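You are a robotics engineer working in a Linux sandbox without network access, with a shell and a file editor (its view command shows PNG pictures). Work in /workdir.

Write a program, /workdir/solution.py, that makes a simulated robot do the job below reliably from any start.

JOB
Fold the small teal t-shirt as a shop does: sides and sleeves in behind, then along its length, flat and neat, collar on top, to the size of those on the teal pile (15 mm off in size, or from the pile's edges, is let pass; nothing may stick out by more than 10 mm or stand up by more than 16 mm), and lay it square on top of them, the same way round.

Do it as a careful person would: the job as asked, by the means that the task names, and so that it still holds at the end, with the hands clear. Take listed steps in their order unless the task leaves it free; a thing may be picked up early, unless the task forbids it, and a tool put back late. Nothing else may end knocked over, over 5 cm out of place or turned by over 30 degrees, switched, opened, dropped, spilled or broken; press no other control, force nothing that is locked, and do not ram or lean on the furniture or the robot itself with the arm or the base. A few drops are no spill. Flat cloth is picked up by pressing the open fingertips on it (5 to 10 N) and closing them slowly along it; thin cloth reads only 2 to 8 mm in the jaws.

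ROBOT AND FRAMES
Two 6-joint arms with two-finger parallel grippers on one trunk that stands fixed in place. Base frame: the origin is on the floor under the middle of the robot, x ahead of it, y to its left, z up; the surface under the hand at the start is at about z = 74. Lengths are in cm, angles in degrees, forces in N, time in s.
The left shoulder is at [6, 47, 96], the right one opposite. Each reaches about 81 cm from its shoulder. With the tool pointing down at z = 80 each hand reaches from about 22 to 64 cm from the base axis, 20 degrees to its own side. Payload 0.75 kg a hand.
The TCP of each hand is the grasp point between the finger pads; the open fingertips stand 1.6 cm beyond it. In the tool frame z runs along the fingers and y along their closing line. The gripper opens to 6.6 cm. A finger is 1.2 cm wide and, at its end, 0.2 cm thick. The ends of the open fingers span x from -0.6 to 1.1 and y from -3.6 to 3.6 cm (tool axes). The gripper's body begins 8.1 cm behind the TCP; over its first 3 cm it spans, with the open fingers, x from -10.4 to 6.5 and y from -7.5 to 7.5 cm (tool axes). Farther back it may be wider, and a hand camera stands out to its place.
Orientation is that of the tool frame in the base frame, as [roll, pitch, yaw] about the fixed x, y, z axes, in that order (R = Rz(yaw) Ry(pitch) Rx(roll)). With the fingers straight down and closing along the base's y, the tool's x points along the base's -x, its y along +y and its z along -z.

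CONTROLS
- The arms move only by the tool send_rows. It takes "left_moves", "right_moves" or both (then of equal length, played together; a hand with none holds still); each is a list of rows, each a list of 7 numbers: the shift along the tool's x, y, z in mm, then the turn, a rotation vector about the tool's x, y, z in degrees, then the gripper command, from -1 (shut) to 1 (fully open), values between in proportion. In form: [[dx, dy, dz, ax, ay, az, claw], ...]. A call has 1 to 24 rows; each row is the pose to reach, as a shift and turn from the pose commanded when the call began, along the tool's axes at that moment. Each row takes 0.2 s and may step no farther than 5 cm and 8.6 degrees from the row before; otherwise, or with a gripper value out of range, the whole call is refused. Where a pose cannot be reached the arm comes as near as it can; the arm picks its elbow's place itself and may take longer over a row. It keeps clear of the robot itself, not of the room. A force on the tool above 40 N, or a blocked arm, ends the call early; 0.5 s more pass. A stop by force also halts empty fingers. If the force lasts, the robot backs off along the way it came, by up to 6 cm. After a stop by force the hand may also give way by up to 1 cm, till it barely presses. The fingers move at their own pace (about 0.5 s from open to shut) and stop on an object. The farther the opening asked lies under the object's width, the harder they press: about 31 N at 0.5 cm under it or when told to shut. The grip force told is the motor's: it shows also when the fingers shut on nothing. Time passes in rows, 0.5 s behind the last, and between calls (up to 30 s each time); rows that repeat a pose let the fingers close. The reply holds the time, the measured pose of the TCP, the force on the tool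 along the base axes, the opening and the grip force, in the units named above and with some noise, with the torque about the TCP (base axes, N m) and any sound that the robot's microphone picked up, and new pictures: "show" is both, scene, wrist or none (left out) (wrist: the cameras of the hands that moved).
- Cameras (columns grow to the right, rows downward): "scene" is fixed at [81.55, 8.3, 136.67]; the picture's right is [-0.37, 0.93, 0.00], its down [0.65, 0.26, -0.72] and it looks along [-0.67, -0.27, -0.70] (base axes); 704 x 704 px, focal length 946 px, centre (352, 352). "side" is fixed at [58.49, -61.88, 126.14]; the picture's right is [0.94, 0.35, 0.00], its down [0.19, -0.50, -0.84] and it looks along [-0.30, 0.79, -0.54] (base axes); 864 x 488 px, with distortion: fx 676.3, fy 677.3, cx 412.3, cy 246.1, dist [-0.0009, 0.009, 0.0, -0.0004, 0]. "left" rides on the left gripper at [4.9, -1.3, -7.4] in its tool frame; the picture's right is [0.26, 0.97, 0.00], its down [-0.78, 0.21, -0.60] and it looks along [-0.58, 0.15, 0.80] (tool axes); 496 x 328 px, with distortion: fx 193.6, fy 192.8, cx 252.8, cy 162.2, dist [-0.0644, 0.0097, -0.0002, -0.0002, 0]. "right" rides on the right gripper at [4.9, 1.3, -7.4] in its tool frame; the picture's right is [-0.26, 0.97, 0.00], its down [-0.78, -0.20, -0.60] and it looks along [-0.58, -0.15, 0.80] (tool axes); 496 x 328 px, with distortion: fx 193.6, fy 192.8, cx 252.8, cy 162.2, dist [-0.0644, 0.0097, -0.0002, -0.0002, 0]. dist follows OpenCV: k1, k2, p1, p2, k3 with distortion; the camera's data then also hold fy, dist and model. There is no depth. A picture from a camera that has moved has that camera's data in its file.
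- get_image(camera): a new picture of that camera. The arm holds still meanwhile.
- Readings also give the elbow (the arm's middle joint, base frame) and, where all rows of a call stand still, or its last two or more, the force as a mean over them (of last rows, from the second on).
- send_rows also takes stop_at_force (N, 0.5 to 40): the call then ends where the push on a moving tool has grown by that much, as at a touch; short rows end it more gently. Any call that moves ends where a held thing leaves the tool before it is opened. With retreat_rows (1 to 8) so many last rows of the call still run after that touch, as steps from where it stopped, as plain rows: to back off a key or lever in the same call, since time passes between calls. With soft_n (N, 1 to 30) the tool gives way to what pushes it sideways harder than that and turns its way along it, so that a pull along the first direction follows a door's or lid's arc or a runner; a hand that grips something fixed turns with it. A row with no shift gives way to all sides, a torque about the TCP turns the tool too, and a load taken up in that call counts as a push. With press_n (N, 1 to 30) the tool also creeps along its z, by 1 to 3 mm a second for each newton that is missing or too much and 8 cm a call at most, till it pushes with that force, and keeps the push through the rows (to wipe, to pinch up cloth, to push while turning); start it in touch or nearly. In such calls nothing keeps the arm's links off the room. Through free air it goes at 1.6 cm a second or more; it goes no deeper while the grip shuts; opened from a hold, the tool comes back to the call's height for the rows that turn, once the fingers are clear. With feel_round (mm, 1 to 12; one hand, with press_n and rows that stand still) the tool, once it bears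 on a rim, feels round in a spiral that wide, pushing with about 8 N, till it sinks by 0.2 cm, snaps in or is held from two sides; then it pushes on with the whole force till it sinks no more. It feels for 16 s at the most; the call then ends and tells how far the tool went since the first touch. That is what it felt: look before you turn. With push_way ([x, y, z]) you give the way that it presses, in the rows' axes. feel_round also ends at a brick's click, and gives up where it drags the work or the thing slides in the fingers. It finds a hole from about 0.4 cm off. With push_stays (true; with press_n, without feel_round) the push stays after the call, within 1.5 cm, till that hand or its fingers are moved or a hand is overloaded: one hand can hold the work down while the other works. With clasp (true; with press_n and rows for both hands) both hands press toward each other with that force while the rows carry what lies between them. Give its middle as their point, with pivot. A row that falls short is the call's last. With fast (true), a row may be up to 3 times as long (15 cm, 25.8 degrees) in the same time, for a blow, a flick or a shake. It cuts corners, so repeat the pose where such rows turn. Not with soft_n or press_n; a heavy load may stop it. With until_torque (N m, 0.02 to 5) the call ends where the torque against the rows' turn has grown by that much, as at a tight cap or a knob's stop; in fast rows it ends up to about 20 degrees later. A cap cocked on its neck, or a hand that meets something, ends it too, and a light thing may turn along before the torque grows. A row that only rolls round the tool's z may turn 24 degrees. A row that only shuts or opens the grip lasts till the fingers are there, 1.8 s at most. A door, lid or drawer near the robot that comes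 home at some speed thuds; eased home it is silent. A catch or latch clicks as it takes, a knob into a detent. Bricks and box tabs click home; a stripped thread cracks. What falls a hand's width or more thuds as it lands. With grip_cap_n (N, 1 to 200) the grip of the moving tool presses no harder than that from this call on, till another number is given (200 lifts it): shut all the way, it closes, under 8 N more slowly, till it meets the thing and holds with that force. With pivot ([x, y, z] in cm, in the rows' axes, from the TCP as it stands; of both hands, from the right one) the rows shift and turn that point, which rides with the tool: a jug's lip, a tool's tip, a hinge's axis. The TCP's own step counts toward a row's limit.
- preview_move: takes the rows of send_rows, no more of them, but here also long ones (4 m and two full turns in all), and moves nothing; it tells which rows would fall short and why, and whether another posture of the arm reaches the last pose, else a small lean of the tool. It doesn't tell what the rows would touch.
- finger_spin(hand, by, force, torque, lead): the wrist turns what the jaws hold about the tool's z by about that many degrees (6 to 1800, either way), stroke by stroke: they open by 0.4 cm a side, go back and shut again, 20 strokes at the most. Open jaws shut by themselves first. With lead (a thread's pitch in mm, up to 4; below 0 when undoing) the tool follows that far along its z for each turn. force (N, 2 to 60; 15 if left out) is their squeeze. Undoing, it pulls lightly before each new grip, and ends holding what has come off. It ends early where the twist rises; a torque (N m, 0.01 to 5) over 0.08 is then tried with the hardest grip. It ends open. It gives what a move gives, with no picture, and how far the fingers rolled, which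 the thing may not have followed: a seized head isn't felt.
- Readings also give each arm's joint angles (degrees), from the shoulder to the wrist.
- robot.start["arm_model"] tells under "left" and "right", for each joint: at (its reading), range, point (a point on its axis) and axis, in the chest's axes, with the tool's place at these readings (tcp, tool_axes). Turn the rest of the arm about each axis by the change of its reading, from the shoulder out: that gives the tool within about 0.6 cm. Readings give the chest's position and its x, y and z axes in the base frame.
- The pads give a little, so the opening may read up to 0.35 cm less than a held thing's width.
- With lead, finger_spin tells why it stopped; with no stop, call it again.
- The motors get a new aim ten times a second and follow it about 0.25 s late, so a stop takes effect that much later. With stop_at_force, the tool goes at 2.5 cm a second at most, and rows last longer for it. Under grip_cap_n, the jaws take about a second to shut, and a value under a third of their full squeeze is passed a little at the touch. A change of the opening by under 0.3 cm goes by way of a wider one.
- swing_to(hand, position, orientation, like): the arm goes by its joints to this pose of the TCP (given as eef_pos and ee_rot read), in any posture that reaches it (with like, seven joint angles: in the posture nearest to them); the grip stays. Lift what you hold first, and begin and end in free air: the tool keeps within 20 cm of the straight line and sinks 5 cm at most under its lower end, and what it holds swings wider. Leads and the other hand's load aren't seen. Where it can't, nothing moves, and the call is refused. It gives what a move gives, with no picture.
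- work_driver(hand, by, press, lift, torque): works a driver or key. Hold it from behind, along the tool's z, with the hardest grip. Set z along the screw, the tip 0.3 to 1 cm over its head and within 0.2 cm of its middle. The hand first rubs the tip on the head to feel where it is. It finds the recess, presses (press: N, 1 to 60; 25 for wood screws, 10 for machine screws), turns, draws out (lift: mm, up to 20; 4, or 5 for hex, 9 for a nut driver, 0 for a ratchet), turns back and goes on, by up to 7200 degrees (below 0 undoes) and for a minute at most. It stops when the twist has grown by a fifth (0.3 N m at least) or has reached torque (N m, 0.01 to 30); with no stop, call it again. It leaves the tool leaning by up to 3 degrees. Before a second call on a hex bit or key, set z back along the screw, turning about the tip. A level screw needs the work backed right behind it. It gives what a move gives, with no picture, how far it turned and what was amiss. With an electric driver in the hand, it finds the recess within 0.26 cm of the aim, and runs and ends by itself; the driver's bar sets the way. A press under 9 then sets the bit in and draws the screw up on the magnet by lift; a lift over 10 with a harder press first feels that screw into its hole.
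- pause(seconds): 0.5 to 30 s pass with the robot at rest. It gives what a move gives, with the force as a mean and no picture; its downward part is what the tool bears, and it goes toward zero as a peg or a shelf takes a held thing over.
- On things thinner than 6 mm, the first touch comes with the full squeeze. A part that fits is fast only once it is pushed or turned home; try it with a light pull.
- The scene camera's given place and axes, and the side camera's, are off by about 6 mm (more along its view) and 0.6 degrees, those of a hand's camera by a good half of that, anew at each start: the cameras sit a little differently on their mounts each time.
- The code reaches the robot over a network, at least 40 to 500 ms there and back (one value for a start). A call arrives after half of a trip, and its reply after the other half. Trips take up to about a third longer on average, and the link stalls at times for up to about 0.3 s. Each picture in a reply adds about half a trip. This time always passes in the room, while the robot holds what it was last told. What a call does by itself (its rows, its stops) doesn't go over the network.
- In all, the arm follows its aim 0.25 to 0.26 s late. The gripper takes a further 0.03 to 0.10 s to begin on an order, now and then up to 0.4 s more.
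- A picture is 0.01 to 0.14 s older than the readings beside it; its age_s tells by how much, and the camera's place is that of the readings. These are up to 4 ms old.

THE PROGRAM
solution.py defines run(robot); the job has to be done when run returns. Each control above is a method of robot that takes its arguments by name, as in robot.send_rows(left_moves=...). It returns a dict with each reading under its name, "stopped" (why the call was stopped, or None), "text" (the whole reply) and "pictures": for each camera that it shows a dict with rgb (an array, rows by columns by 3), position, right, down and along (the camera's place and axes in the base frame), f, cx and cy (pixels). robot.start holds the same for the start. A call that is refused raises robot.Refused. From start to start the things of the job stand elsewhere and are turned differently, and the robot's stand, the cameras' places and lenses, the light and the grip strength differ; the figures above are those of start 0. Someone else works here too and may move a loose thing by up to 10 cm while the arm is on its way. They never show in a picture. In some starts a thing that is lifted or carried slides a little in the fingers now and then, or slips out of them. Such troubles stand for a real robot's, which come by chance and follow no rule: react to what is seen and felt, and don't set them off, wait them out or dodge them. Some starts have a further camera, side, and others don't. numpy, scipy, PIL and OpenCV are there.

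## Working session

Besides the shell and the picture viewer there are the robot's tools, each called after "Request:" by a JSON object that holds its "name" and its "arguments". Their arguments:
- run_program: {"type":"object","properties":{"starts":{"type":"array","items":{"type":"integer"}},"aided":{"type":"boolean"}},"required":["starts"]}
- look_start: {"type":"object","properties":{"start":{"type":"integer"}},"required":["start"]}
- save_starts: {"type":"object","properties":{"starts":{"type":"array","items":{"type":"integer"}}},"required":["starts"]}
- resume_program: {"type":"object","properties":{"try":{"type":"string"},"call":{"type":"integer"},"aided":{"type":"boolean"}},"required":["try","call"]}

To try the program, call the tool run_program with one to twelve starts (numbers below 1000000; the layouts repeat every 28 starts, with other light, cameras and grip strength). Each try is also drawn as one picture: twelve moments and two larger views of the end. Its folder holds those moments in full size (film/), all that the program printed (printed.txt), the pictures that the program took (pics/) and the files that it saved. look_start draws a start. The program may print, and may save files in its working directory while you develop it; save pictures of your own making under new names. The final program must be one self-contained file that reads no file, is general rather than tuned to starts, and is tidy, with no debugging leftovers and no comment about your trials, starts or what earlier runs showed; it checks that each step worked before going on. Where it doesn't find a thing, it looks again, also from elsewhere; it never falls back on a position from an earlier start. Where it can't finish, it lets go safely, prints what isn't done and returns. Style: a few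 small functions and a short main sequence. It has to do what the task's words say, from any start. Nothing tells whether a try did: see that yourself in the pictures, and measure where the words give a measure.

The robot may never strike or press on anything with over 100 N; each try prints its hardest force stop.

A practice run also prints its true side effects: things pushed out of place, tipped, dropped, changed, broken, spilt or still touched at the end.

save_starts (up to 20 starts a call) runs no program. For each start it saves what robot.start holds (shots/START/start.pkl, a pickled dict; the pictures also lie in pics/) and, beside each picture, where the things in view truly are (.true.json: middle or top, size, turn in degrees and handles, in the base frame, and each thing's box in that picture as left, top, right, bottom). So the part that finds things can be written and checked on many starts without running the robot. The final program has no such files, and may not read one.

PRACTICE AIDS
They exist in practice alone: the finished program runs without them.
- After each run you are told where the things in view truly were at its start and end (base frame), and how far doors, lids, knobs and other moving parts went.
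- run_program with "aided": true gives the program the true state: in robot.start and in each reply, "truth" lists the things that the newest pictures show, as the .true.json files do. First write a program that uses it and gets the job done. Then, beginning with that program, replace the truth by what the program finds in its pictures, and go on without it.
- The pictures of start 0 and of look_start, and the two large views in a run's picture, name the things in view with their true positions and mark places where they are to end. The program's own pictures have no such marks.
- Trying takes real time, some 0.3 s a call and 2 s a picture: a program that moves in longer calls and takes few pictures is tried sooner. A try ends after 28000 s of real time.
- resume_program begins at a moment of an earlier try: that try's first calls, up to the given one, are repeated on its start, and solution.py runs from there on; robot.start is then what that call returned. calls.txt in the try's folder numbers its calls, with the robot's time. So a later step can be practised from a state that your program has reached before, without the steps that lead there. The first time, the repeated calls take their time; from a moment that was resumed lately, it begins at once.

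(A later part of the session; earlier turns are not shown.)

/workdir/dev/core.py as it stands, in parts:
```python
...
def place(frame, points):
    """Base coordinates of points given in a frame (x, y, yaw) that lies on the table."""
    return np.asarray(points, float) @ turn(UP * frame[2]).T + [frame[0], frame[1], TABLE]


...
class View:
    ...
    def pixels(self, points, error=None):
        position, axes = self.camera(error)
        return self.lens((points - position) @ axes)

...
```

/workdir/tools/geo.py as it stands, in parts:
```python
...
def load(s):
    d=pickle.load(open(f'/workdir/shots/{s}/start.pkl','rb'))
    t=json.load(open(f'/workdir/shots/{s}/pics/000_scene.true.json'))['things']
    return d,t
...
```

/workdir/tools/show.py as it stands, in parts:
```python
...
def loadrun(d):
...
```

```bash
cd /workdir && cat dev/e7.py dev/e8.py dev/e11.py; cat tools/build.py tools/show.py tools/dry.py tools/gaps.py
```

```text
def fold_length(hands, x):
    frame = x[:3]; u = P["lb"]
    v = {"right": -(x[3] - P["lin"]), "left": x[5] - P["lin"]}
    grips = [Grip(n, place(frame, (0, v[n], 0.5)), frame[2] + 90 * SIDE[n], SIDE[n], u, P["ldip"]) for n in SIDE]
    for g in grips:
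        def stop(arm, g=g):
            span = g.bite + P["spare"]
            return np.r_[(g.edge + g.out * (span / 2 - g.bite))[:2], TABLE], turn(-g.ahead * g.side * g.dip) @ pointing(g.yaw, -14), span
        g.stop = stop
    R = lambda n, f: pointing(f[2] + 90 * SIDE[n], -14)
    hands.move({n: [(np.array([36, SIDE[n] * 11, 92.]), R(n, frame), OPEN)] for n in SIDE})
    hands.move({g.name: [g.hover(hands[g.name])] for g in grips})
    way = lambda f, v, pts: {n: [(place(f, (a, v[n], h)), R(n, f), o) for a, h, o in pts] for n in SIDE}
    lift(hands, grips, lambda: way(frame, v, [(u + 0.5, 4, 0)]))
    hands.move(way(frame, v, [(u - P["pull"], 13, 0), (u + 2 - P["pull"], 14, 0), (11 - P["pull"], 14, 0)]), speed=10)
    mark(hands, "ov lifted")
    views = [hands.look(n) for n in SIDE]
    us = np.arange(20, 45, 0.25); line = sum(w.cloth(place(frame, np.stack(np.meshgrid(us, np.arange(-7, 7.1), [0.2], indexing="ij"), -1))).sum((1, 2)) for w in views)
    drag = 39.0 - us[np.cumsum(line).argmax()]
    def upper(f):
        half = [half_outline(x[i:i + 2]) for i in (5, 3)]
        for h in half: h[0] += (h[1] - h[0]) * 0.6
        return place(f, np.vstack([half[0], half[1][::-1] * [1, -1, 1]]) - [38, 0, 0])
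    f, share = fit_outline(views, upper, np.r_[place(frame, (38 - drag, 0, 0))[:2], frame[2]], [2, 2, 4], (12, 8, 4))
    note("drag", drag, f, share); mark(hands, "fit lifted", "side", "scene", outline=upper(f))
    mid = (x[6] - x[4]) / 2; half = (v["left"] - v["right"]) / 2; v = {n: mid + SIDE[n] * half for n in SIDE}
    e = P["e"] - 38 - u
    hands.move(way(f, v, [(e - 17, 13.5, 0), (e - 8, 7, 0), (e - 3, 3.2, 0), (e, 2.4, 0)]), speed=10)
    mark(hands, "laid3", "left", "right", "side")
    hands.move(way(f, v, [(e + 0.2, 2.5, 3), (e + 0.9, 2.7, 3), (e + 3, 3.5, 3), (e + 3, 9, 3)]), speed=7)
    hands.move({n: [(np.array([50, SIDE[n] * 13, 92.]), R(n, frame), OPEN)] for n in SIDE})
    return np.r_[place(f, (-18.5, mid, 0))[:2], f[2]]

def packet_outline(x):
    return place(x, [(0, x[3], 1), (x[5], x[4], 0.8), (x[5], -x[4], 0.8), (0, -x[3], 1)])

def transfer(hands, x, pile):
    n = "right"; frame = x[:3]; bite = P["tb"]
    g = Grip(n, place(frame, (0, 0, 1.0)), frame[2] - 90, -1, bite, P["tdip"])
    hands.move({n: [raised(g.hover(hands[n]), 8)]})
    R = pointing(frame[2] - 90)
    lift(hands, [g], lambda: {n: [(place(frame, (bite + 1, 0, 5)), R, 0)]})
    hands.move({n: [(place(frame, (a, b, h)), pointing(frame[2] - 90 + t), 0) for a, b, h, t in ((bite + 2, 0, 12, 0), (bite + 3, -1, 18, 5), (bite + 3, -4, 29 - bite, 15))]}, speed=12)
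    mark(hands, "hung", "side", "scene", "left")
    R = pointing(pile[2] + 90); top = 6.1; L = 20.5 - bite
    far = place(pile, (15, 0, 29 - bite))
    hands.move({n: [((hands[n].tip()[0] + far) / 2, pointing((frame[2] + pile[2]) / 2), 0), (far, R, 0), (place(pile, (15, 0, top + L - 2)), R, 0)]}, speed=14)
    mark(hands, "behind", "side", "scene")
    hands.move({"left": [(np.array([min(pile[0], 40), -4, 90.]), pointing(-85, 55), OPEN)]})
    end = -10.2 + bite + P["tend"]
    Rt = lambda t: turn(UP * pile[2]) @ turn([0, -t * P["tlean"], 0]) @ pointing(90)
    hands.move({n: [(place(pile, (a, 0, top + h)), Rt(t), 0) for a, h, t in ((8, L - 3, 0), (3, L - 6.5, 0.2), (-2, L - 11.5, 0.6))]}, speed=8)
    mark(hands, "draped", "side", "scene", "left")
    hands.move({n: [(place(pile, (a, 0, top + h)), Rt(1), 0) for a, h in ((end + 2, 3), (end, 1.5))]}, speed=6)
    mark(hands, "placed", "side", "scene", "left", "right")
    hands.move({n: [(place(pile, (end - a, 0, top + h)), Rt(1), 3.5) for a, h in ((0.3, 1.7), (1.2, 2.2), (bite + 1, 3.2), (bite + 1, 9))]}, speed=6)

P = dict(force=4, follow=1.3, spare=1.3, su=27.0, sb=1.0, hu=1.5, hb=2.2, short=(0.8, 0.4), lay=(1.3, 0.7), roll=30, brush=2,
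         lb=1.8, lin=2.2, ldip=4, pull=3, e=39.3, tb=4, tdip=4, tend=0, tlean=0)
VAR = {1: {}, 3: dict(sb=0.7, hb=1.3, hu=2.0, tb=5), 8: dict(sb=1.4, lb=1.2, tb=3), 10: dict(su=28.2, lb=2.6, tlean=30), 12: dict(hb=1.3, hu=2.6, lb=1.2, tb=5, tlean=40), 26: dict(su=25.7, lin=3, tb=3),
       2: dict(hu=2.4, lb=2.6, lin=1.5), 7: dict(brush=0.3, force=3, tb=5), 5: dict(hb=1.7, hu=2.0, lin=1.5, tlean=40), 20: dict(su=28.2, sb=1.3, follow=1.8, tb=3), 0: dict(force=5.5, tdip=0, tlean=20), 9: dict(sb=0.7, hb=1.7, follow=0.7, tb=5)}
def experiment(robot):
    P.update(VAR[layout(robot)]); note(P)
    t = robot.start["truth"][1]; pile = np.r_[t["centre"][:2], t["yaw"] + 90]
    hands = Hands(robot)
    frame = survey(hands)
    goal = np.array([26.8, 0.6, 0])
    slide(hands, frame, goal)
    x = measure(hands, goal, "slid")
    for s in (-1, 1):
        fold_side(hands, x[:3], s)
        x = measure(hands, np.r_[x, 9, 9], f"fold{s}")
    f = fold_length(hands, x)
    mark(hands, "ov packet")
    x, share = fit_outline(overview(hands), packet_outline, np.r_[f, 9, 9, 20], [5, 5, 10, 2, 2, 3], (24, 16, 8, 4))
    note("packet", f, x, share); mark(hands, "fit packet", "side", "scene", outline=packet_outline(x), x=x, pile=pile)
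    hands.move({"left": [(np.array([40, 24, 96.]), pointing(0), OPEN), (np.array([30, 22, 92.]), pointing(-55, 55), OPEN)]})
    mark(hands, "ov pile")
    look_down(hands, "right", place(pile, (0, 0, 6)), 24, (-45, 45, 0, -90))
    transfer(hands, x, pile)
    mark(hands, "ov end")
    look_down(hands, "right", place(pile, (0, 0, 8)), 24, (90, 45, 0, -45))
    mark(hands, "end", "left")
    hands.move({n: [posed(n, (45, 20, 104, 0, 0, 0))] for n in SIDE})
    mark(hands, "done", "side", "scene")


def fold_length(hands, x):
    frame = x[:3]; grips = []
    for n, w in (("left", x[6]), ("right", x[4])):
        v = w - P["lin"]
        grips.append(Grip(n, place(frame, (41.75 - 0.416 * v, SIDE[n] * v, 0.4)), frame[2] - SIDE[n] * P["lh"], SIDE[n], P["lb"], P["ldip"]))
    hands.move({g.name: [g.hover(hands[g.name])] for g in grips})
    back = -turn(UP * frame[2])[:, 0]
    def arc(g, across, up, opening=0):
        start = g.edge - g.out * g.bite
        r = (place(frame, (P["uf"], 0, 0)) - start) @ back; t = (across + 1) / 2
        p = start + back * 2 * t * r + UP * (up * r + t * P["llay"])
        return p, turn(-UP * g.side * (180 - 2 * P["lh"]) * t) @ g.stop(hands[g.name])[1], opening
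    lift(hands, grips, lambda: {g.name: [arc(g, -0.9, 0.25)] for g in grips})
    A = P["apex"]
    hands.move({g.name: [arc(g, *d) for d in ((-0.5, 0.8 * A), (0, A))] for g in grips}, speed=10)
    mark(hands, "top3", "side", "scene", "left", "right")
    hands.move({g.name: [arc(g, *d) for d in ((0.45, 0.6 * A),)] for g in grips}, speed=10)
    mark(hands, "mid3", "side", "scene", "left", "right")
    hands.move({g.name: [arc(g, *d) for d in ((0.8, 0.15 * A), (1, 0))] for g in grips}, speed=10)
    mark(hands, "laid3", "left", "right", "side", "scene")
    stops = {}
    for g in grips:
        p, R, _ = arc(g, 1, 0); out = g.out - 2 * back * (g.out @ back)
        stops[g.name] = [(p + out * a + UP * h, R, 2.6) for a, h in ((0.2, 0.1), (0.8, 0.3), (2.8, 1), (3, 6))]
    hands.move(stops, speed=7)
    hands.move({n: [(np.array([36, SIDE[n] * 13, 92.]), pointing(-SIDE[n] * 60, 15), OPEN)] for n in SIDE})
    return np.r_[place(frame, (P["uf"] - 0.6, (x[5] + x[6] - x[3] - x[4]) / 4, 0))[:2], frame[2] - 180]

def packet_outline(x):
    return place(x, [(0, x[3], 1), (x[5], x[4], 0.8), (x[5], -x[4], 0.8), (0, -x[3], 1)])

def tow_path(start, yaw, pile):
    """Places and headings of the point about which the packet turns."""
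    R = P["orbit"]; centre = np.r_[pile[:2], 0]
    pivot = np.r_[start[:2], 0] - turn(UP * yaw)[:, 0] * P["trail"]
    d = pivot - centre; a0 = np.degrees(np.arctan2(d[1], d[0]) - np.arccos(min(1, R / np.linalg.norm(d))))
    path = [(pivot, h) for h in np.linspace(yaw, a0 - 90, 4)[1:]]
    path += [(centre + turn(UP * a)[:, 0] * R, a - 90) for a in np.linspace(a0, pile[2], 6)]
    return path

def transfer(hands, x, pile):
    n = "right"; frame = x[:3]; bite = P["tb"]; yaw = frame[2] + 180
    g = Grip(n, place(frame, (0, 0, 1.0)), yaw + 90, -1, bite, P["tdip"])
    hands.move({"left": [(np.array([30, 22, 92.]), pointing(-55, 45), OPEN)], n: [raised(g.hover(hands[n]), 6)]})
    R0 = g.stop(hands[n])[1]; rot = lambda h: turn(UP * (h - yaw)) @ R0
    start = place(frame, (bite, 0, P["tz"]))
    lift(hands, [g], lambda: {n: [(start, R0, 0)]})
    mark(hands, "held", "side", "scene", "left")
    path = tow_path(start, yaw, pile)
    stop = lambda p, h, trail, z: (p + turn(UP * h)[:, 0] * trail + UP * (TABLE + z), rot(h), 0)
    hands.move({n: [stop(p, h, P["trail"], P["tz"]) for p, h in path[:4]]}, speed=10)
    mark(hands, "towed", "side", "scene", "left", "right")
    hands.move({n: [stop(p, h, P["trail"], P["tz"]) for p, h in path[4:]]}, speed=10)
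    hands.move({"left": [(np.array([48, -6, 92.]), pointing(-70, 55), OPEN)]})
    mark(hands, "round", "side", "scene", "left", "right")
    p, h = path[-1]; top = 6.1
    hands.move({n: [stop(p, h - a, P["trail"] - k * P["short3"], P["tz"] + k * (top + P["over"] - P["tz"])) for a, k in ((15, 0.5), (30, 1), (50, 1), (70, 1), (90, 1))]}, speed=8)
    mark(hands, "behind", "side", "scene", "left", "right")
    R = rot(h - 90); end = -10.2 + bite + P["tend"]
    hands.move({n: [(place(pile, (2, 0, top + P["over"])), R, 0)]}, speed=8)
    mark(hands, "draped", "side", "scene", "left", "right")
    hands.move({n: [(place(pile, (a, 0, top + z)), R, 0) for a, z in ((end + 2, 2.5), (end, 1.5))]}, speed=6)
    mark(hands, "placed", "side", "scene", "left", "right")
    hands.move({n: [(place(pile, (end - a, 0, top + z)), R, 3.5) for a, z in ((0.3, 1.7), (1.2, 2.2), (bite + 1, 3.2), (bite + 1, 9))]}, speed=6)

P = dict(force=4, follow=1.3, spare=1.3, su=27.0, sb=1.4, hu=1.5, hb=2.2, short=(0.8, 0.4), lay=(1.3, 0.7), roll=30, brush=2,
         lb=1.8, lin=0.7, ldip=2.5, lh=55, uf=19.2, llay=2.0, apex=0.65, tb=4, tdip=4, tend=0, tz=2.5, orbit=23, trail=13, short3=3, over=3)
def experiment(robot):
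    note(P)
    hands = resumed(robot); tag, _, state = RESUME
    hands.look("right"); t = max(robot.truth[1:], key=lambda t: t["centre"][2]) if len(robot.truth) > 1 else None
    pile = np.array(P["pile"], float)
    if tag == "fit fold1":
        f = fold_length(hands, state["fit"])
        mark(hands, "ov packet")
        x, share = fit_outline(overview(hands), packet_outline, np.r_[f, 9, 9, 20], [5, 5, 10, 2, 2, 3], (24, 16, 8, 4))
        note("packet", f, x, share); mark(hands, "fit packet", "side", "scene", outline=packet_outline(x), x=x, pile=pile)
    else: x = state["x"]
    transfer(hands, x, pile)
    mark(hands, "ov end")
    look_down(hands, "right", place(pile, (0, 0, 8)), 24, (-90, 0))
    mark(hands, "end", "left")
    hands.move({n: [posed(n, (45, 20, 104, 0, 0, 0))] for n in SIDE})
    mark(hands, "done", "side", "scene")


def packet_outline(x):
    return place(x, [(0, x[3], 1), (x[5], x[4], 0.8), (x[5], -x[4], 0.8), (0, -x[3], 1)])

def drag(hands, frames, contacts, force, speed=6):
    """Press the fingertips down and take them along with the frames. A contact is a stop given in the frame."""
    ways = {}
    for name, (spot, rot, opening) in contacts.items():
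        ways[name] = [(place(f, spot), hands[name].lean_to_reach(place(f, spot) - UP, turn(UP * f[2]) @ rot, level=True), opening) for f in frames]
    hands.move({name: [raised(way[0], h) for h in (12, 4, 0.8)] for name, way in ways.items()})
    hands.move({name: [(*hands[name].tip(), way[0][2])] * 6 for name, way in ways.items()}, press_n=force)
    mark(hands, "down", "side")
    hands.move({name: [(np.r_[p[:2], hands[name].tip()[0][2]], R, o) for p, R, o in way[1:]] for name, way in ways.items()}, speed=speed, press_n=force)
    mark(hands, "dragged", "side", *contacts)
    note(*[turn_vector(hands[n].tip()[1] @ hands[n].goal[1].T) for n in contacts], [(t["centre"], t["yaw"] + 90) for t in hands.robot.truth or [] if "neck" not in t])
    return ways

def arc_frames(start, goal, shares):
    """Frames on the circular way from start to goal."""
    angle = goal[2] - start[2]
    return [start + turn(UP * angle * (t - 1) / 2) @ ((goal - start) * [1, 1, 0]) * t * np.sinc(t * angle / 360) / np.sinc(angle / 360) + UP * angle * t for t in shares]

def shove(hands, pile, goal):
    side = np.sign(pile[1] - goal[1])
    chord = turn(-UP * (pile[2] + goal[2]) / 2) @ (goal - pile)
    u = (53 * np.radians(chord[2]) + 9 * side * chord[0]) / chord[1]
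    frames = arc_frames(pile, goal, np.linspace(-3 / abs(chord[1]), 1, 6))
    hands.move({"right": [(place(frames[0], (u, side * 9.4, 16)), pointing(pile[2] - 90 * side, 10), OPEN)]})
    way = drag(hands, frames, {"right": ((u, side * 9.4, 0.4), pointing(-90 * side, P["plean"]), OPEN)}, P["pforce"])["right"]
    back = turn(UP * goal[2]) @ [0, side * 1.5, 0]
    hands.move({"right": [(way[-1][0] + back + UP * h, way[-1][1], OPEN) for h in (1, 14)]})
    hands.move({"right": [(place(goal, (0, 0, 22)), pointing(0), OPEN)]})
    mark(hands, "shoved", "side"); note(u, goal, [(t["centre"], t["yaw"] + 90) for t in hands.robot.truth or [] if "neck" not in t])

def flip(hands, x, pile):
    fold = P["mode"] == "fold"; w = 1 if fold else -1; bite = P["tb"]; lean = P["lean"]
    frame = np.r_[place(x, (0 if fold else x[5] - 0.5, 0, 0))[:2], x[2] - 180]
    v = {n: SIDE[n] * P["tv"] for n in SIDE}
    grips = [Grip(n, place(frame, (0, v[n], 1.0 if fold else 0.4)), frame[2] - 90 * SIDE[n], SIDE[n] * w, bite, P["tdip"]) for n in SIDE]
    for g in grips:
        def stop(arm, g=g):
            span = min(OPEN, g.bite + P["spare"])
            return np.r_[(g.edge + g.out * (span / 2 - g.bite))[:2], TABLE], turn(-g.ahead * g.side * g.dip) @ pointing(g.yaw, lean), span
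        g.stop = stop
    way = lambda f, pts: {n: [(place(f, (w * a, v[n], h)), turn(UP * f[2]) @ turn([0, -w * pitch, 0]) @ pointing(-90 * SIDE[n], lean), o) for a, h, pitch, o in pts] for n in SIDE}
    hands.move({g.name: [raised(g.hover(hands[g.name]), h) for h in (8, 0)] for g in grips})
    lift(hands, grips, lambda: way(frame, [(-bite - 1, 3, 0, 0)]))
    hands.move(way(frame, [(-bite - 6, 8, 0, 0), (-bite - 10, 15, 0, 0), (-bite - 10, 25, 0, 0)]), speed=10)
    mark(hands, "hung", "side", "scene", "left", "right")
    top = 6.1; L = 21 - bite; t = P["tlean"]; end = bite - 11
    if fold:
        hands.move(way(pile, [(13, 26, t, 0), (13, top + L - 3, t, 0)]), speed=12)
        mark(hands, "behind", "side", "scene", "left", "right")
        hands.move(way(pile, [(8, top + L - 3, t, 0), (3, top + L - 6, t, 0), (-2, top + L - 11, t, 0)]), speed=8)
    else:
        hands.move(way(pile, [(8, 26, 0, 0), (8, top + L, 0, 0)]), speed=12)
        mark(hands, "behind", "side", "scene", "left", "right")
        hands.move(way(pile, [(3, top + L - 2.5, 0, 0), (-2, top + L - 8, 0, 0)]), speed=8)
    mark(hands, "draped", "side", "scene")
    hands.move(way(pile, [(end + 2, top + 3.5, t, 0), (end, top + 1.8, t, 0)]), speed=6)
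    mark(hands, "placed", "side", "scene", "left", "right")
    hands.move(way(pile, [(end - a, top + h, t, 3.5) for a, h in ((0.3, 1.9), (1.2, 2.2), (3, 3.2), (3, 9))]), speed=6)
    hands.move({n: [(np.array([38, SIDE[n] * 20 - 8, 98.]), pointing(0), OPEN)] for n in SIDE})

P = dict(force=4, follow=1.3, spare=1.3, tb=3, tdip=4, lean=30, tv=6.5, mode="fold", tlean=20, plean=40, pforce=1)
def experiment(robot):
    note(P)
    hands = resumed(robot); tag, _, state = RESUME
    pile = state["pile"]; x = state["x"]; near = np.array([38, -16, 0.] if tag == "fit pushed" else [37, -17, 2.])
    if tag == "fit pushed":
        c = np.r_[place(x, (x[5] / 2, 0, 0))[:2], x[2]]; goal = np.array([40, 11, 0.])
        drag(hands, [c, goal], {n: ((0, SIDE[n] * 6.5, 1), pointing(-80 * SIDE[n], 35), 4) for n in SIDE}, 3)
        hands.move({n: [(*raised(hands[n].tip(), 6), 4), (np.array([40, 11 if n == "left" else -25, 92.]), pointing(-90 * SIDE[n]), OPEN)] for n in SIDE})
        drag(hands, [goal + UP * a for a in (0, 60, 120, 180)], {"left": ((0, 0, 1), pointing(-90), OPEN)}, 3)
        hands.move({"left": [(*raised(hands["left"].tip(), 10), OPEN)]})
        mark(hands, "ov turned")
        x, share = fit_outline(overview(hands), packet_outline, np.r_[50, 11, 180, 9, 9, 20], [5, 5, 10, 2, 2, 3], (24, 16, 8, 4))
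        note("packet", x, share); mark(hands, "fit turned", "side", "scene", outline=packet_outline(x), x=x, pile=pile)
        hands.move({"left": [posed("left", PARK)]})
        shove(hands, pile, near)
        mark(hands, "ready", x=x, pile=pile)
    flip(hands, x, near)
    mark(hands, "ov end")
    look_down(hands, "right", place(near, (0, 0, 8)), 22, (0, 60))
    mark(hands, "done", "side", "scene")
    if tag == "fit pushed": shove(hands, near, pile)
"""build.py parts(comma, in dev/) [RUN_START tag] [k=v ...]: writes solution.py, with the program's state at that tag for resume_program."""
import sys,pickle,base64
args=[a for a in sys.argv[2:] if '=' not in a]; kv=[a for a in sys.argv[2:] if '=' in a]
src=''.join(open(f'/workdir/dev/{p}.py').read() for p in ['core','steps','harness']+sys.argv[1].split(','))
if args:
    log=pickle.load(open('/workdir/runs/'+args[0].replace('_','_start',1)+'/log.pkl','rb'))
    st=[l for l in log if l[0]=='state' and l[1]==args[1]][-1]
    src+=f'\nRESUME = pickle.loads(base64.b64decode({base64.b64encode(pickle.dumps((st[1],st[3],st[4])))!r}))\n'; print('resume at call',st[2]+len(open('/workdir/runs/'+args[0].replace('_','_start',1)+'/calls.txt').readlines())-sum(l[0]=='call' for l in log))
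src+=f'\nP.update({", ".join(kv)})\n'
open('/workdir/solution.py','w').write(src)
"""show.py out cols width RUNPREFIX starts(comma) items...   item: ov:TAG (top-down mosaic) | TAG:cam[@x0,y0,x1,y1] | TAG:fix@x,y,z,r (best fixed camera, cropped round a point)"""
import sys,pickle,glob,json,os,numpy as np,cv2
sys.path[:0]=['/workdir/dev','/workdir/tools']
import core as C
from geo import proj,grid
def loadrun(d):
    log=pickle.load(open(d+'/log.pkl','rb')); st=[l for l in log if l[0]=='state'][-1][3]; arms={}
    for n in st: arms[n]=C.Arm.__new__(C.Arm); arms[n].__dict__.update(st[n])
    V={}; tag='start'; S={}; gaps={n:6.6 for n in arms}; n=0; start={}
    for l in log:
        if l[0]=='mark':
            tag=l[1]
            while tag in start: tag+='+'
            start[tag]=n
        if l[0]=='call':
            n+=1
            if 'clock' in l[3]: gaps={h:l[3][h+'_finger_gap'] for h in arms}
        if l[0]=='state': S[tag]=(start[tag],l[2],l[3],l[4])
        if l[0]=='view': a=arms[l[1]]; a.q=l[3]; a.gap=gaps[l[1]]; V.setdefault(tag,[]).append(C.View(a,l[2]))
    calls=[l for l in log if l[0]=='call']; F={}
    for cam in ('side','scene'):
        idx=[i+1 for i,l in enumerate(calls) if l[1]=='get_image' and l[2]['camera']==cam]; files=sorted(glob.glob(f'{d}/pics/*_{cam}.png'))[-len(idx):]
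        for f,i in zip(files,idx):
            for t,s in S.items():
                if s[0]<i<=s[1]: F.setdefault(t,{})[cam]=f
    return V,S,F,log
def mosaic(views,x=(20,72),y=(-27,27),k=8,z=74.5):
    X,Y=np.meshgrid(np.arange(x[1],x[0],-1/k),np.arange(y[1],y[0],-1/k),indexing='ij'); P=np.stack([X,Y,X*0+z],-1); acc=0; W=1e-9
    for v in views:
        uv=v.pixels(P).astype(np.float32); ok=cv2.distanceTransform(np.pad(~np.isnan(v.red),1).astype(np.uint8),cv2.DIST_L2,3)[1:-1,1:-1].clip(0,15)
        pos,_=v.camera(); w=cv2.remap(ok,uv[...,0],uv[...,1],cv2.INTER_LINEAR)*((pos[2]-z)/np.linalg.norm(P-pos,axis=-1))**30
        acc=acc+w[...,None]*cv2.remap(v.picture['rgb'],uv[...,0],uv[...,1],cv2.INTER_CUBIC); W=W+w
    return grid((acc/W[...,None]).astype(np.uint8),x,y,k)
if __name__=='__main__':
    out,cols,w,pre,starts=sys.argv[1],int(sys.argv[2]),int(sys.argv[3]),sys.argv[4],sys.argv[5]; ims=[]
    for s in starts.split(','):
        V,S,F,log=loadrun(f'/workdir/runs/{pre}_start{s}' if '_' not in s else '/workdir/runs/'+s.replace('_','_start'))
        for it in sys.argv[6:]:
            it,_,arg=it.partition('@'); arg=list(map(float,arg.split(','))) if arg else None; a,b=it.split(':')
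            try:
                if a=='ov':
                    arg=arg or [20,72,-27,27,74.3]; k=w/(arg[3]-arg[2]); im=np.ascontiguousarray(mosaic(V[b],arg[0:2],arg[2:4],k,arg[4]))
                    st=S.get('fit'+b[2:],[0,0,0,{}])[3]; o=st.get('outline', C.place(st['fit'],C.mirrored(C.HALF_SHIRT)) if len(st.get('fit',''))==3 else None)
                    if o is not None and 'NOFIT' not in os.environ:
                        for p in C.along_outline(o,C.point_counts(o)//2+1)[0]: cv2.circle(im,(int((arg[3]-p[1])*k),int((arg[1]-p[0])*k)),1,(255,0,255),-1)
                elif b in('left','right'):
                    im=[v for v in V[a] if v.arm.name==b][0].picture['rgb']
                    if arg: c=list(map(int,arg)); im=im[c[1]:c[3],c[0]:c[2]]
                else:
                    best=None
                    for cam,f in F[a].items():
                        if b not in('fix',cam): continue
                        c=json.load(open(f[:-3]+'json')); im=cv2.imread(f)[...,::-1]; sc=0
                        if arg:
                            u=proj(c,np.array(arg[:3])); r=arg[3]*c['f']/np.linalg.norm(np.array(arg[:3])-c['position']); M=np.array([[w/2/r,0,w/2-u[0]*w/2/r],[0,w/2/r,w*.375-u[1]*w/2/r]])
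                            im=cv2.warpAffine(np.ascontiguousarray(im),M,(w,int(w*.75)),flags=cv2.INTER_CUBIC); g=im.astype(float); sc=((g[...,1:].mean(-1)-g[...,0])/(g.sum(-1)+25)>0.09).mean()
                        if best is None or sc>best[0]: best=sc,im
                    im=best[1]
            except (KeyError,IndexError,TypeError): im=np.zeros((w//2,w,3),np.uint8)
            im=cv2.resize(np.ascontiguousarray(im),(w,int(im.shape[0]*w/im.shape[1])),interpolation=cv2.INTER_AREA if w<im.shape[1] else cv2.INTER_CUBIC)
            im=(im*min(1.8,235/max(1,np.percentile(im[...,1],97)))).clip(0,255).astype(np.uint8)
            cv2.putText(im,f'{s} {it}',(22,24),0,0.45,(255,40,40),1); ims.append(im)
    rows=[]
    for i in range(0,len(ims),cols):
        r=ims[i:i+cols]; h=max(x.shape[0] for x in r)
        rows.append(np.hstack([np.pad(x,((0,h-x.shape[0]),(0,0),(0,0))) for x in r]+[np.zeros((h,w,3),np.uint8)]*(cols-len(r))))
    cv2.imwrite(out,np.vstack(rows)[...,::-1])
"""Kinematics-only dry run of solution.py: catches refused rows, joint limits and typos before a real try."""
import sys,pickle,json,importlib.util,os,numpy as np,cv2
sys.path[:0]=['/workdir/tools']
from geo import load,Rot
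from fit0 import truepose
os.makedirs('/workdir/tmp/dry',exist_ok=True); os.chdir('/workdir/tmp/dry')
for s in map(int,sys.argv[1:]):
    spec=importlib.util.spec_from_file_location('sol','/workdir/solution.py'); S=importlib.util.module_from_spec(spec); spec.loader.exec_module(S)
    class Robot:
        class Refused(Exception): pass
        def __init__(r):
            r.start,t=load(s); r.start['truth']=t; r.A={n:S.Arm(n,r.start) for n in S.SIDE}; r.t=0; r.f=truepose(t[0])*[1,1,180/np.pi]; r.V={n:S.View(r.A[n],r.start['pictures'][n]) for n in S.SIDE}
        def send_rows(r,**kw):
            for n,a in r.A.items():
                rows=kw.get(n+'_moves')
                if not rows: continue
                assert len(rows)<=24; p0,R0,_=a.forward(a.q); prev=np.zeros(7); p0=p0+(0 if 'press_n' in kw else a.sunk); a.sunk=-S.UP*kw.get('press_n',0)*(a.lever(a.q)/100)**2; r.t+=(0.2*len(rows)+.8)/len([k for k in kw if 'moves' in k])
                for x in np.array(rows):
                    assert np.linalg.norm(x[:3]-prev[:3])<50 and np.linalg.norm(S.turn_vector(S.turn(prev[3:6]).T@S.turn(x[3:6])))<8.6 and abs(x[6])<=1,(x,prev); prev=x
                    a.q=a.inverse(p0+R0@x[:3]/10,R0@S.turn(x[3:6]),a.q)
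                a.gap=max(0.3,3.3*(x[6]+1))
            out=dict(stopped=None,text='',clock=r.t,truth=r.start['truth'])
            for n,a in r.A.items():
                p,R,_=a.forward(a.q); out.update({n+'_eef_pos':p,n+'_ee_rot':Rot.from_matrix(R).as_euler('xyz',degrees=True),n+'_joint angles':np.insert(a.q,2,0),n+'_finger_gap':a.gap,n+'_wrist_force':[0,0,0]})
            return out
        def get_image(r,camera):
            if camera not in r.A: return dict(stopped=None,text='',pictures={})
            v=r.V[camera]; v.q=r.A[camera].q; pos,ax=v.camera(); im=np.zeros((328,496,3),np.uint8)+np.uint8([190,180,150])
            sh=S.mirrored(S.HALF_SHIRT); P=S.along_outline(S.place(r.f,sh),S.point_counts(sh)*3)[0]
            cv2.fillPoly(im,[(v.pixels(P).clip(-2000,2000)*16).astype(np.int32)],(50,120,130),cv2.LINE_AA,4)
            return dict(stopped=None,text='',pictures={camera:{**r.start['pictures'][camera],'rgb':im,'position':pos,'right':ax[:,0],'down':ax[:,1],'along':ax[:,2]}})
    R=Robot()
    if getattr(S,'RESUME',0):
        for n in R.A: R.A[n].q=S.RESUME[1][n]['q']
    S.fit_outline=lambda views,shape,guess,spread,*a,**k:(np.array(guess,float),1.0)
    if hasattr(S,'DRY'): S.DRY(R)
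    S.print=lambda *a:None; S.run(R); print(s,'sim time',round(R.t),S.NOTES[-2][:40],' | '.join([l.strip()[:150] for l in S.NOTES[-2].split('\n')[3:] if '^^' not in l and 'File' not in l]))
import sys,re,glob
for s in sys.argv[2].split(','):
    out=[]
    for l in open(f'/workdir/runs/{sys.argv[1]}_start{s}/notes.txt'):
        m=re.match(r'\[\d+ (\d+)s\] (.*?) t [\d.]+ l .*?gap ([\d.]+) .*gap ([\d.]+)',l)
        if m and m[2].split()[0] in('pinched','top','laid','lifted','laid3','hung','placed'):
            out.append('p'+m[2][8]+' '+m[3 if 'left' in m[2] else 4] if 'pinched' in m[2] else f'{m[2]} {m[3]}/{m[4]}'+(' |' if 'laid' in m[2] else ''))
        if '!!' in l: out.append('!'+('left' if 'left the' in l else 'force' if 'force on' in l else 'short' if 'short' in l else l[14:90]))
        if 'Traceback' in l: out.append('TRACEBACK')
    print(s,' '.join(out),l.strip())
```

```bash
cd /workdir && NOFIT=1 python tools/show.py tmp/a.png 6 300 010 0,1,2,3,5,7,8,9,10,12,26 'ov:ov fold1@23,71,-14,14,74.8' && python tools/gaps.py 010 0,1,2,3,5,7,8,9,10,12,26 && for s in 0 1 2 3 5 7 8 9 10 12 26; do grep -A1 "fit fold1" runs/010_start$s/notes.txt | tail -1; done
```

```text
0 pr 0.39 pl 0.25 !left pr 0.08 top 0.25/0.08 laid 0.25/0.08 | pl 0.17 pr 0.28 top 0.17/0.25 laid 0.14/0.25 | pl 0.48 pr 0.31 laid3 0.42/0.31 | pr 0.42 hung 6.61/0.39 placed 6.61/0.39 [198 2159s] end
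1 pr 0.05 pr 0.24 pl 0.22 top 0.22/0.24 laid 0.22/0.24 | pl 0.0 pl 0.24 pr 0.22 top 0.22/0.22 laid 0.22/0.22 | pl 0.34 pr 0.46 laid3 0.34/0.19 | pr 0.62 hung 6.6/0.6 placed 6.6/0.48 [203 2162s] end
2 pr 0.33 pl 0.18 pr 0.15 top 0.18/0.15 laid 0.18/0.12 | pl 0.39 pr 0.27 !left pl 0.36 !left pl 0.0 pl 0.21 top 0.18/0.24 laid 0.18/0.27 | pl 0.0 pl 0.0 pl 0.0 TRACEBACK [160 1681s] end
3 pr 0.0 pr 0.23 pl 0.0 pl 0.2 top 0.2/0.23 laid 0.2/0.2 | pl 0.33 pr 0.2 !left pl 0.0 pl 0.2 top 0.17/0.2 laid 0.17/0.2 | !short !short !short pl 2.67 pr 0.33 !short !short !short pl 2.81 !short !short !short pl 2.81 TRACEBACK [169 1858s] end
5 pr 0.18 pl 0.21 top 0.21/0.13 laid 0.21/0.13 | pl 0.05 pl 0.16 !short pr 0.21 top 0.16/0.21 laid 0.16/0.21 | pl 0.23 !short !short pr 0.18 laid3 0.23/0.18 | pr 0.55 hung 6.6/0.55 placed 6.6/0.49 [196 2187s] end
7 pr 0.38 pl 0.21 !left pr 0.36 !left pr 0.36 top 0.21/0.1 laid 0.21/0.1 | pl 0.11 pr 0.25 !left pl 0.0 pl 0.23 top 0.23/0.23 laid 0.21/0.23 | pl 0.0 pl 0.23 pr 0.32 laid3 0.23/0.32 | pr 0.78 hung 6.59/0.74 placed 6.59/0.63 [230 2524s] end
8 pr 0.38 pl 0.26 top 0.22/0.19 laid 0.26/0.19 | pl 0.22 pr 0.26 top 0.22/0.26 laid 0.22/0.26 | !short !short pl 0.0 pl 0.32 pr 0.16 laid3 0.29/0.16 | pr 0.45 hung 6.59/0.45 placed 6.59/0.45 [196 1811s] end
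9 pr 0.4 pl 0.19 !left pr 0.16 top 0.18/0.16 laid 0.18/0.08 | pl 0.0 !left pl 0.21 pr 0.19 top 0.22/0.18 laid 0.22/0.18 | !short !short !short pl 2.8 pr 0.26 !short !short pl 0.0 !short !short !short pl 3.1 !short !short pl 2.08 TRACEBACK [163 1640s] end
10 pr 0.0 pr 0.19 pl 0.21 top 0.21/0.19 laid 0.21/0.19 | pl 0.04 pl 0.27 pr 0.25 top 0.25/0.25 laid 0.25/0.25 | pl 0.38 pr 0.4 laid3 0.38/0.38 | pr 0.76 hung 6.57/0.71 placed 6.57/0.57 [203 2071s] end
12 pr 0.37 pl 0.18 !left pr 0.22 top 0.18/0.22 laid 0.18/0.22 | pl 0.0 pl 0.22 pr 0.18 top 0.22/0.18 laid 0.22/0.18 | !short !short !short pl 2.11 pr 0.18 !short !short !short pl 2.18 !short !short !short pl 2.07 TRACEBACK [155 1648s] end
26 pr 0.13 pl 0.22 pr 0.13 top 0.22/0.13 laid 0.22/0.13 | pl 0.0 pl 0.22 pr 0.22 top 0.21/0.22 laid 0.22/0.21 | pl 0.0 pl 0.0 !short pl 0.0 TRACEBACK [142 1169s] end
[112 958s]       truth [[26.7, -8.4, 75.2], [26.8, 4.7, 75.6], [52.9, -1.9, 76.8], [51.8, -2.3, 75.3]] [63.3, 0.5, 74.2] 77.9
[117 731s]       truth [[28.0, -4.6, 75.2], [27.1, 3.7, 75.9], [53.3, -8.0, 76.7], [56.0, 3.2, 75.4]] [63.9, -0.1, 74.2] 77.1
[137 1634s]       truth [[28.6, -8.3, 75.1], [27.0, 1.3, 76.5], [53.1, -5.9, 76.4], [53.6, -0.6, 75.9]] [63.0, -1.4, 74.2] 77.7
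[133 1324s]       truth [[27.6, -3.3, 76.0], [27.7, 2.2, 75.7], [54.0, -8.0, 76.7], [52.9, 4.0, 75.4]] [63.7, 0.8, 74.2] 77.0
[110 769s]       truth [[27.2, -2.2, 74.8], [27.7, 6.1, 75.3], [57.1, -0.7, 76.8], [54.6, 2.2, 75.8]] [64.3, 1.3, 74.2] 77.7
[137 1498s]       truth [[29.6, -9.2, 75.1], [28.8, 4.1, 76.7], [52.8, 3.8, 77.9], [55.0, 3.5, 76.2]] [64.8, -2.1, 74.2] 78.0
[103 639s]       truth [[27.9, -6.4, 75.8], [27.4, 1.1, 75.3], [56.2, -2.3, 77.1], [55.0, 2.1, 75.7]] [63.8, 1.5, 74.2] 77.5
[120 1013s]       truth [[26.3, -8.2, 75.4], [25.1, 1.0, 75.9], [52.8, -9.1, 76.7], [53.0, 4.6, 75.7]] [62.6, 1.3, 74.2] 76.9
[117 718s]       truth [[26.7, -6.2, 75.9], [27.1, 1.5, 75.3], [56.9, -5.3, 76.5], [53.5, 6.0, 75.7]] [63.9, -1.6, 74.2] 76.9
[119 1058s]       truth [[27.4, -3.9, 75.9], [26.7, 6.2, 75.7], [52.0, -6.9, 76.8], [54.4, 4.6, 75.7]] [63.7, 2.3, 74.2] 77.5
[119 914s]       truth [[27.3, -6.9, 75.8], [26.1, 1.8, 75.9], [52.7, -8.7, 77.9], [51.1, -2.5, 74.5]] [63.1, -0.4, 74.2] 77.9
```

View /workdir/tmp/a.png

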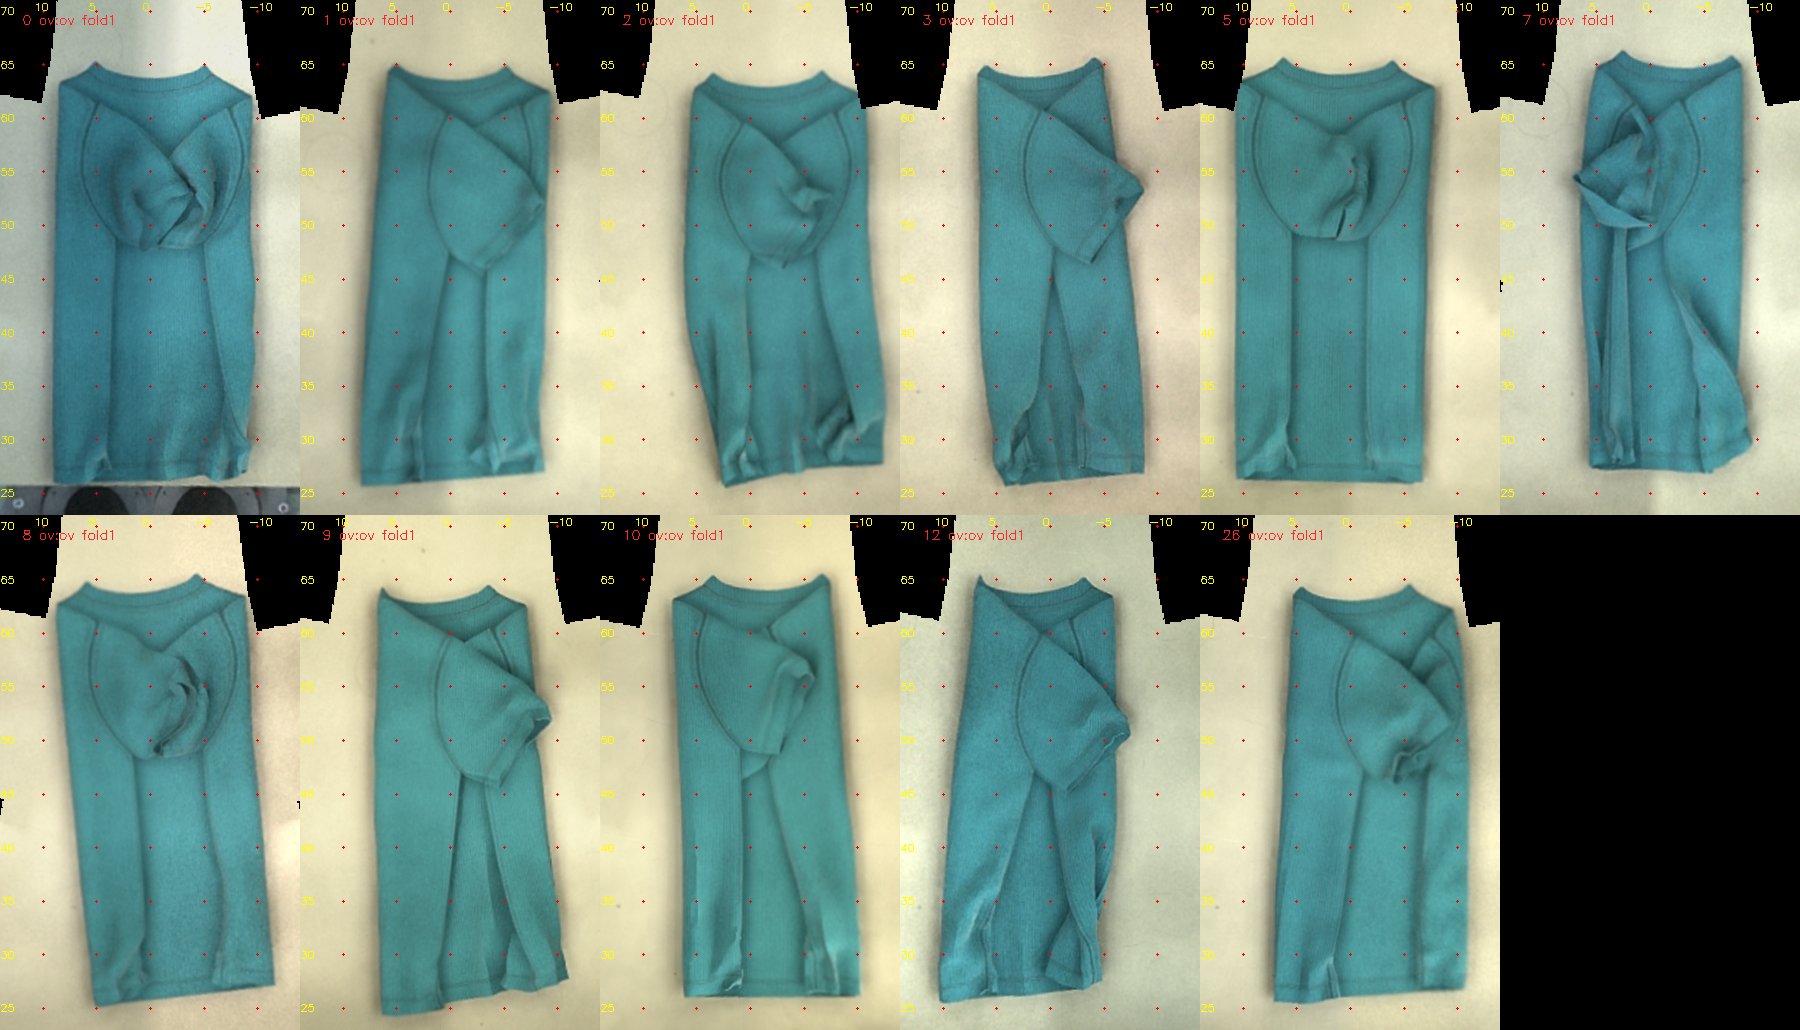

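```bash
cd /workdir && cat > tools/pile0.py <<'E'
import sys,pickle,numpy as np,cv2
sys.path[:0]=['/workdir/dev','/workdir/tools']
import core as C
from show import loadrun
ims=[]
for r in ['010_start0','010_start1','010_start5','010_start7','010_start8','010_start10']:
    V,S,F,log=loadrun('/workdir/runs/'+r)
    n=S['ov pile'][1]; calls=[l for l in log if l[0]=='call']
    T=[c[3]['truth'] for c in calls[n:n+6] if c[3].get('truth')][-1]
    P=[t for t in T if 'neck' not in t]; print(r,[(t['centre'],t['yaw']+90,t['size']) for t in P])
    t=max(P,key=lambda t:t['centre'][2]); f=np.r_[t['centre'][:2],t['yaw']+90]
    col=[]
    v=V['ov pile'][2]; k=12
    U,W=np.meshgrid(np.arange(12.5,-12.5,-1/k),np.arange(12.5,-12.5,-1/k),indexing='ij')
    uv=v.pixels(C.place(f,np.stack([U,W,U*0+5.5],-1))).astype(np.float32)
    im=cv2.remap(v.picture['rgb'],uv[...,0],uv[...,1],cv2.INTER_CUBIC)
    cv2.rectangle(im,(int(3.5*k),int(2.55*k)),(int(21.5*k),int(22.45*k)),(255,0,0),1)
    ims.append(np.vstack([im,cv2.resize(v.picture['rgb'],(300,198))]))
cv2.imwrite('tmp/a.png',np.hstack(ims)[...,::-1])
E
python tools/pile0.py; python - <<'E'
import sys; sys.path[:0]=['/workdir/tools']
from geo import load
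for s in range(28):
    st,t=load(s); print(s,[(x['name'],x['centre'],round(x['yaw']+90)) for x in t[1:2]],len(t),end=' | ')
E
```

```text
010_start0 [([43.7, -49.2, 79.1], -11.0, [18.0, 19.9, 2.0]), ([43.0, -49.2, 77.0], -10.0, [18.0, 19.9, 2.0]), ([43.5, -49.8, 75.0], -12.0, [18.0, 19.9, 2.0])]
010_start1 [([34.5, -43.9, 79.1], 3.0, [18.0, 19.9, 2.0]), ([33.9, -43.7, 77.0], 4.0, [18.0, 19.9, 2.0])]
010_start5 [([44.8, -35.6, 79.1], -10.0, [18.0, 19.9, 2.0]), ([44.1, -35.5, 77.0], -9.0, [18.0, 19.9, 2.0]), ([44.6, -36.1, 75.0], -11.0, [18.0, 19.9, 2.0])]
010_start7 [([40.0, -40.5, 79.1], -16.0, [18.0, 19.9, 2.0]), ([39.2, -40.4, 77.0], -15.0, [18.0, 19.9, 2.0]), ([39.6, -41.1, 75.0], -18.0, [18.0, 19.9, 2.0])]
010_start8 [([35.0, -37.4, 79.1], -5.0, [18.0, 19.9, 2.0]), ([34.4, -37.4, 77.0], -4.0, [18.0, 19.9, 2.0]), ([34.9, -38.0, 75.0], -6.0, [18.0, 19.9, 2.0])]
010_start10 [([40.2, -38.5, 79.1], -24.0, [18.0, 19.9, 2.0]), ([39.3, -38.4, 77.0], -23.0, [18.0, 19.9, 2.0]), ([39.6, -39.1, 75.0], -25.0, [18.0, 19.9, 2.0])]
0 [('folded teal t-shirt', [43.7, -49.2, 79.1], -11)] 4 | 1 [('folded teal t-shirt', [34.5, -43.9, 79.1], 3)] 4 | 2 [('folded teal t-shirt', [33.1, -36.4, 79.1], 1)] 4 | 3 [('folded teal t-shirt', [35.8, -37.5, 79.1], 10)] 4 | 4 [('folded teal t-shirt', [33.9, -37.0, 79.1], -12)] 4 | 5 [('folded teal t-shirt', [44.8, -35.6, 79.1], -10)] 4 | 6 [('folded teal t-shirt', [31.0, -42.5, 79.1], -1)] 4 | 7 [('folded teal t-shirt', [40.0, -40.5, 79.1], -16)] 4 | 8 [('folded teal t-shirt', [35.0, -37.4, 79.1], -5)] 4 | 9 [('folded teal t-shirt', [34.9, -47.1, 79.1], -22)] 4 | 10 [('folded teal t-shirt', [40.2, -38.5, 79.1], -24)] 4 | 11 [('folded teal t-shirt', [29.6, -37.3, 79.1], -6)] 4 | 12 [('folded teal t-shirt', [45.5, -37.9, 79.1], 19)] 4 | 13 [('folded teal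 t-shirt', [44.8, -47.9, 79.1], -3)] 4 | 14 [('folded teal t-shirt', [32.7, -37.7, 79.1], -20)] 4 | 15 [('folded teal t-shirt', [42.1, -48.8, 79.1], -31)] 4 | 16 [('folded teal t-shirt', [43.1, -39.7, 79.1], 5)] 3 | 17 [('folded teal t-shirt', [35.9, -47.8, 79.1], 4)] 4 | 18 [('folded teal t-shirt', [37.3, -43.3, 79.1], -2)] 4 | 19 [('folded teal t-shirt', [30.1, -37.5, 79.1], 1)] 4 | 20 [('folded teal t-shirt', [31.5, -41.1, 79.1], -7)] 4 | 21 [('folded teal t-shirt', [36.7, -40.5, 79.1], -28)] 4 | 22 [('folded teal t-shirt', [34.7, -52.2, 79.1], 0)] 4 | 23 [('folded teal t-shirt', [39.6, -36.6, 79.1], 36)] 4 | 24 [('folded teal t-shirt', [43.6, -45.5, 79.1], -17)] 4 | 25 [('folded teal t-shirt', [50.4, -49.1, 79.1], 12)] 4 | 26 [('folded teal t-shirt', [36.0, -37.2, 79.1], 17)] 4 | 27 [('folded teal t-shirt', [32.7, -47.5, 79.1], 18)] 4 | 
```

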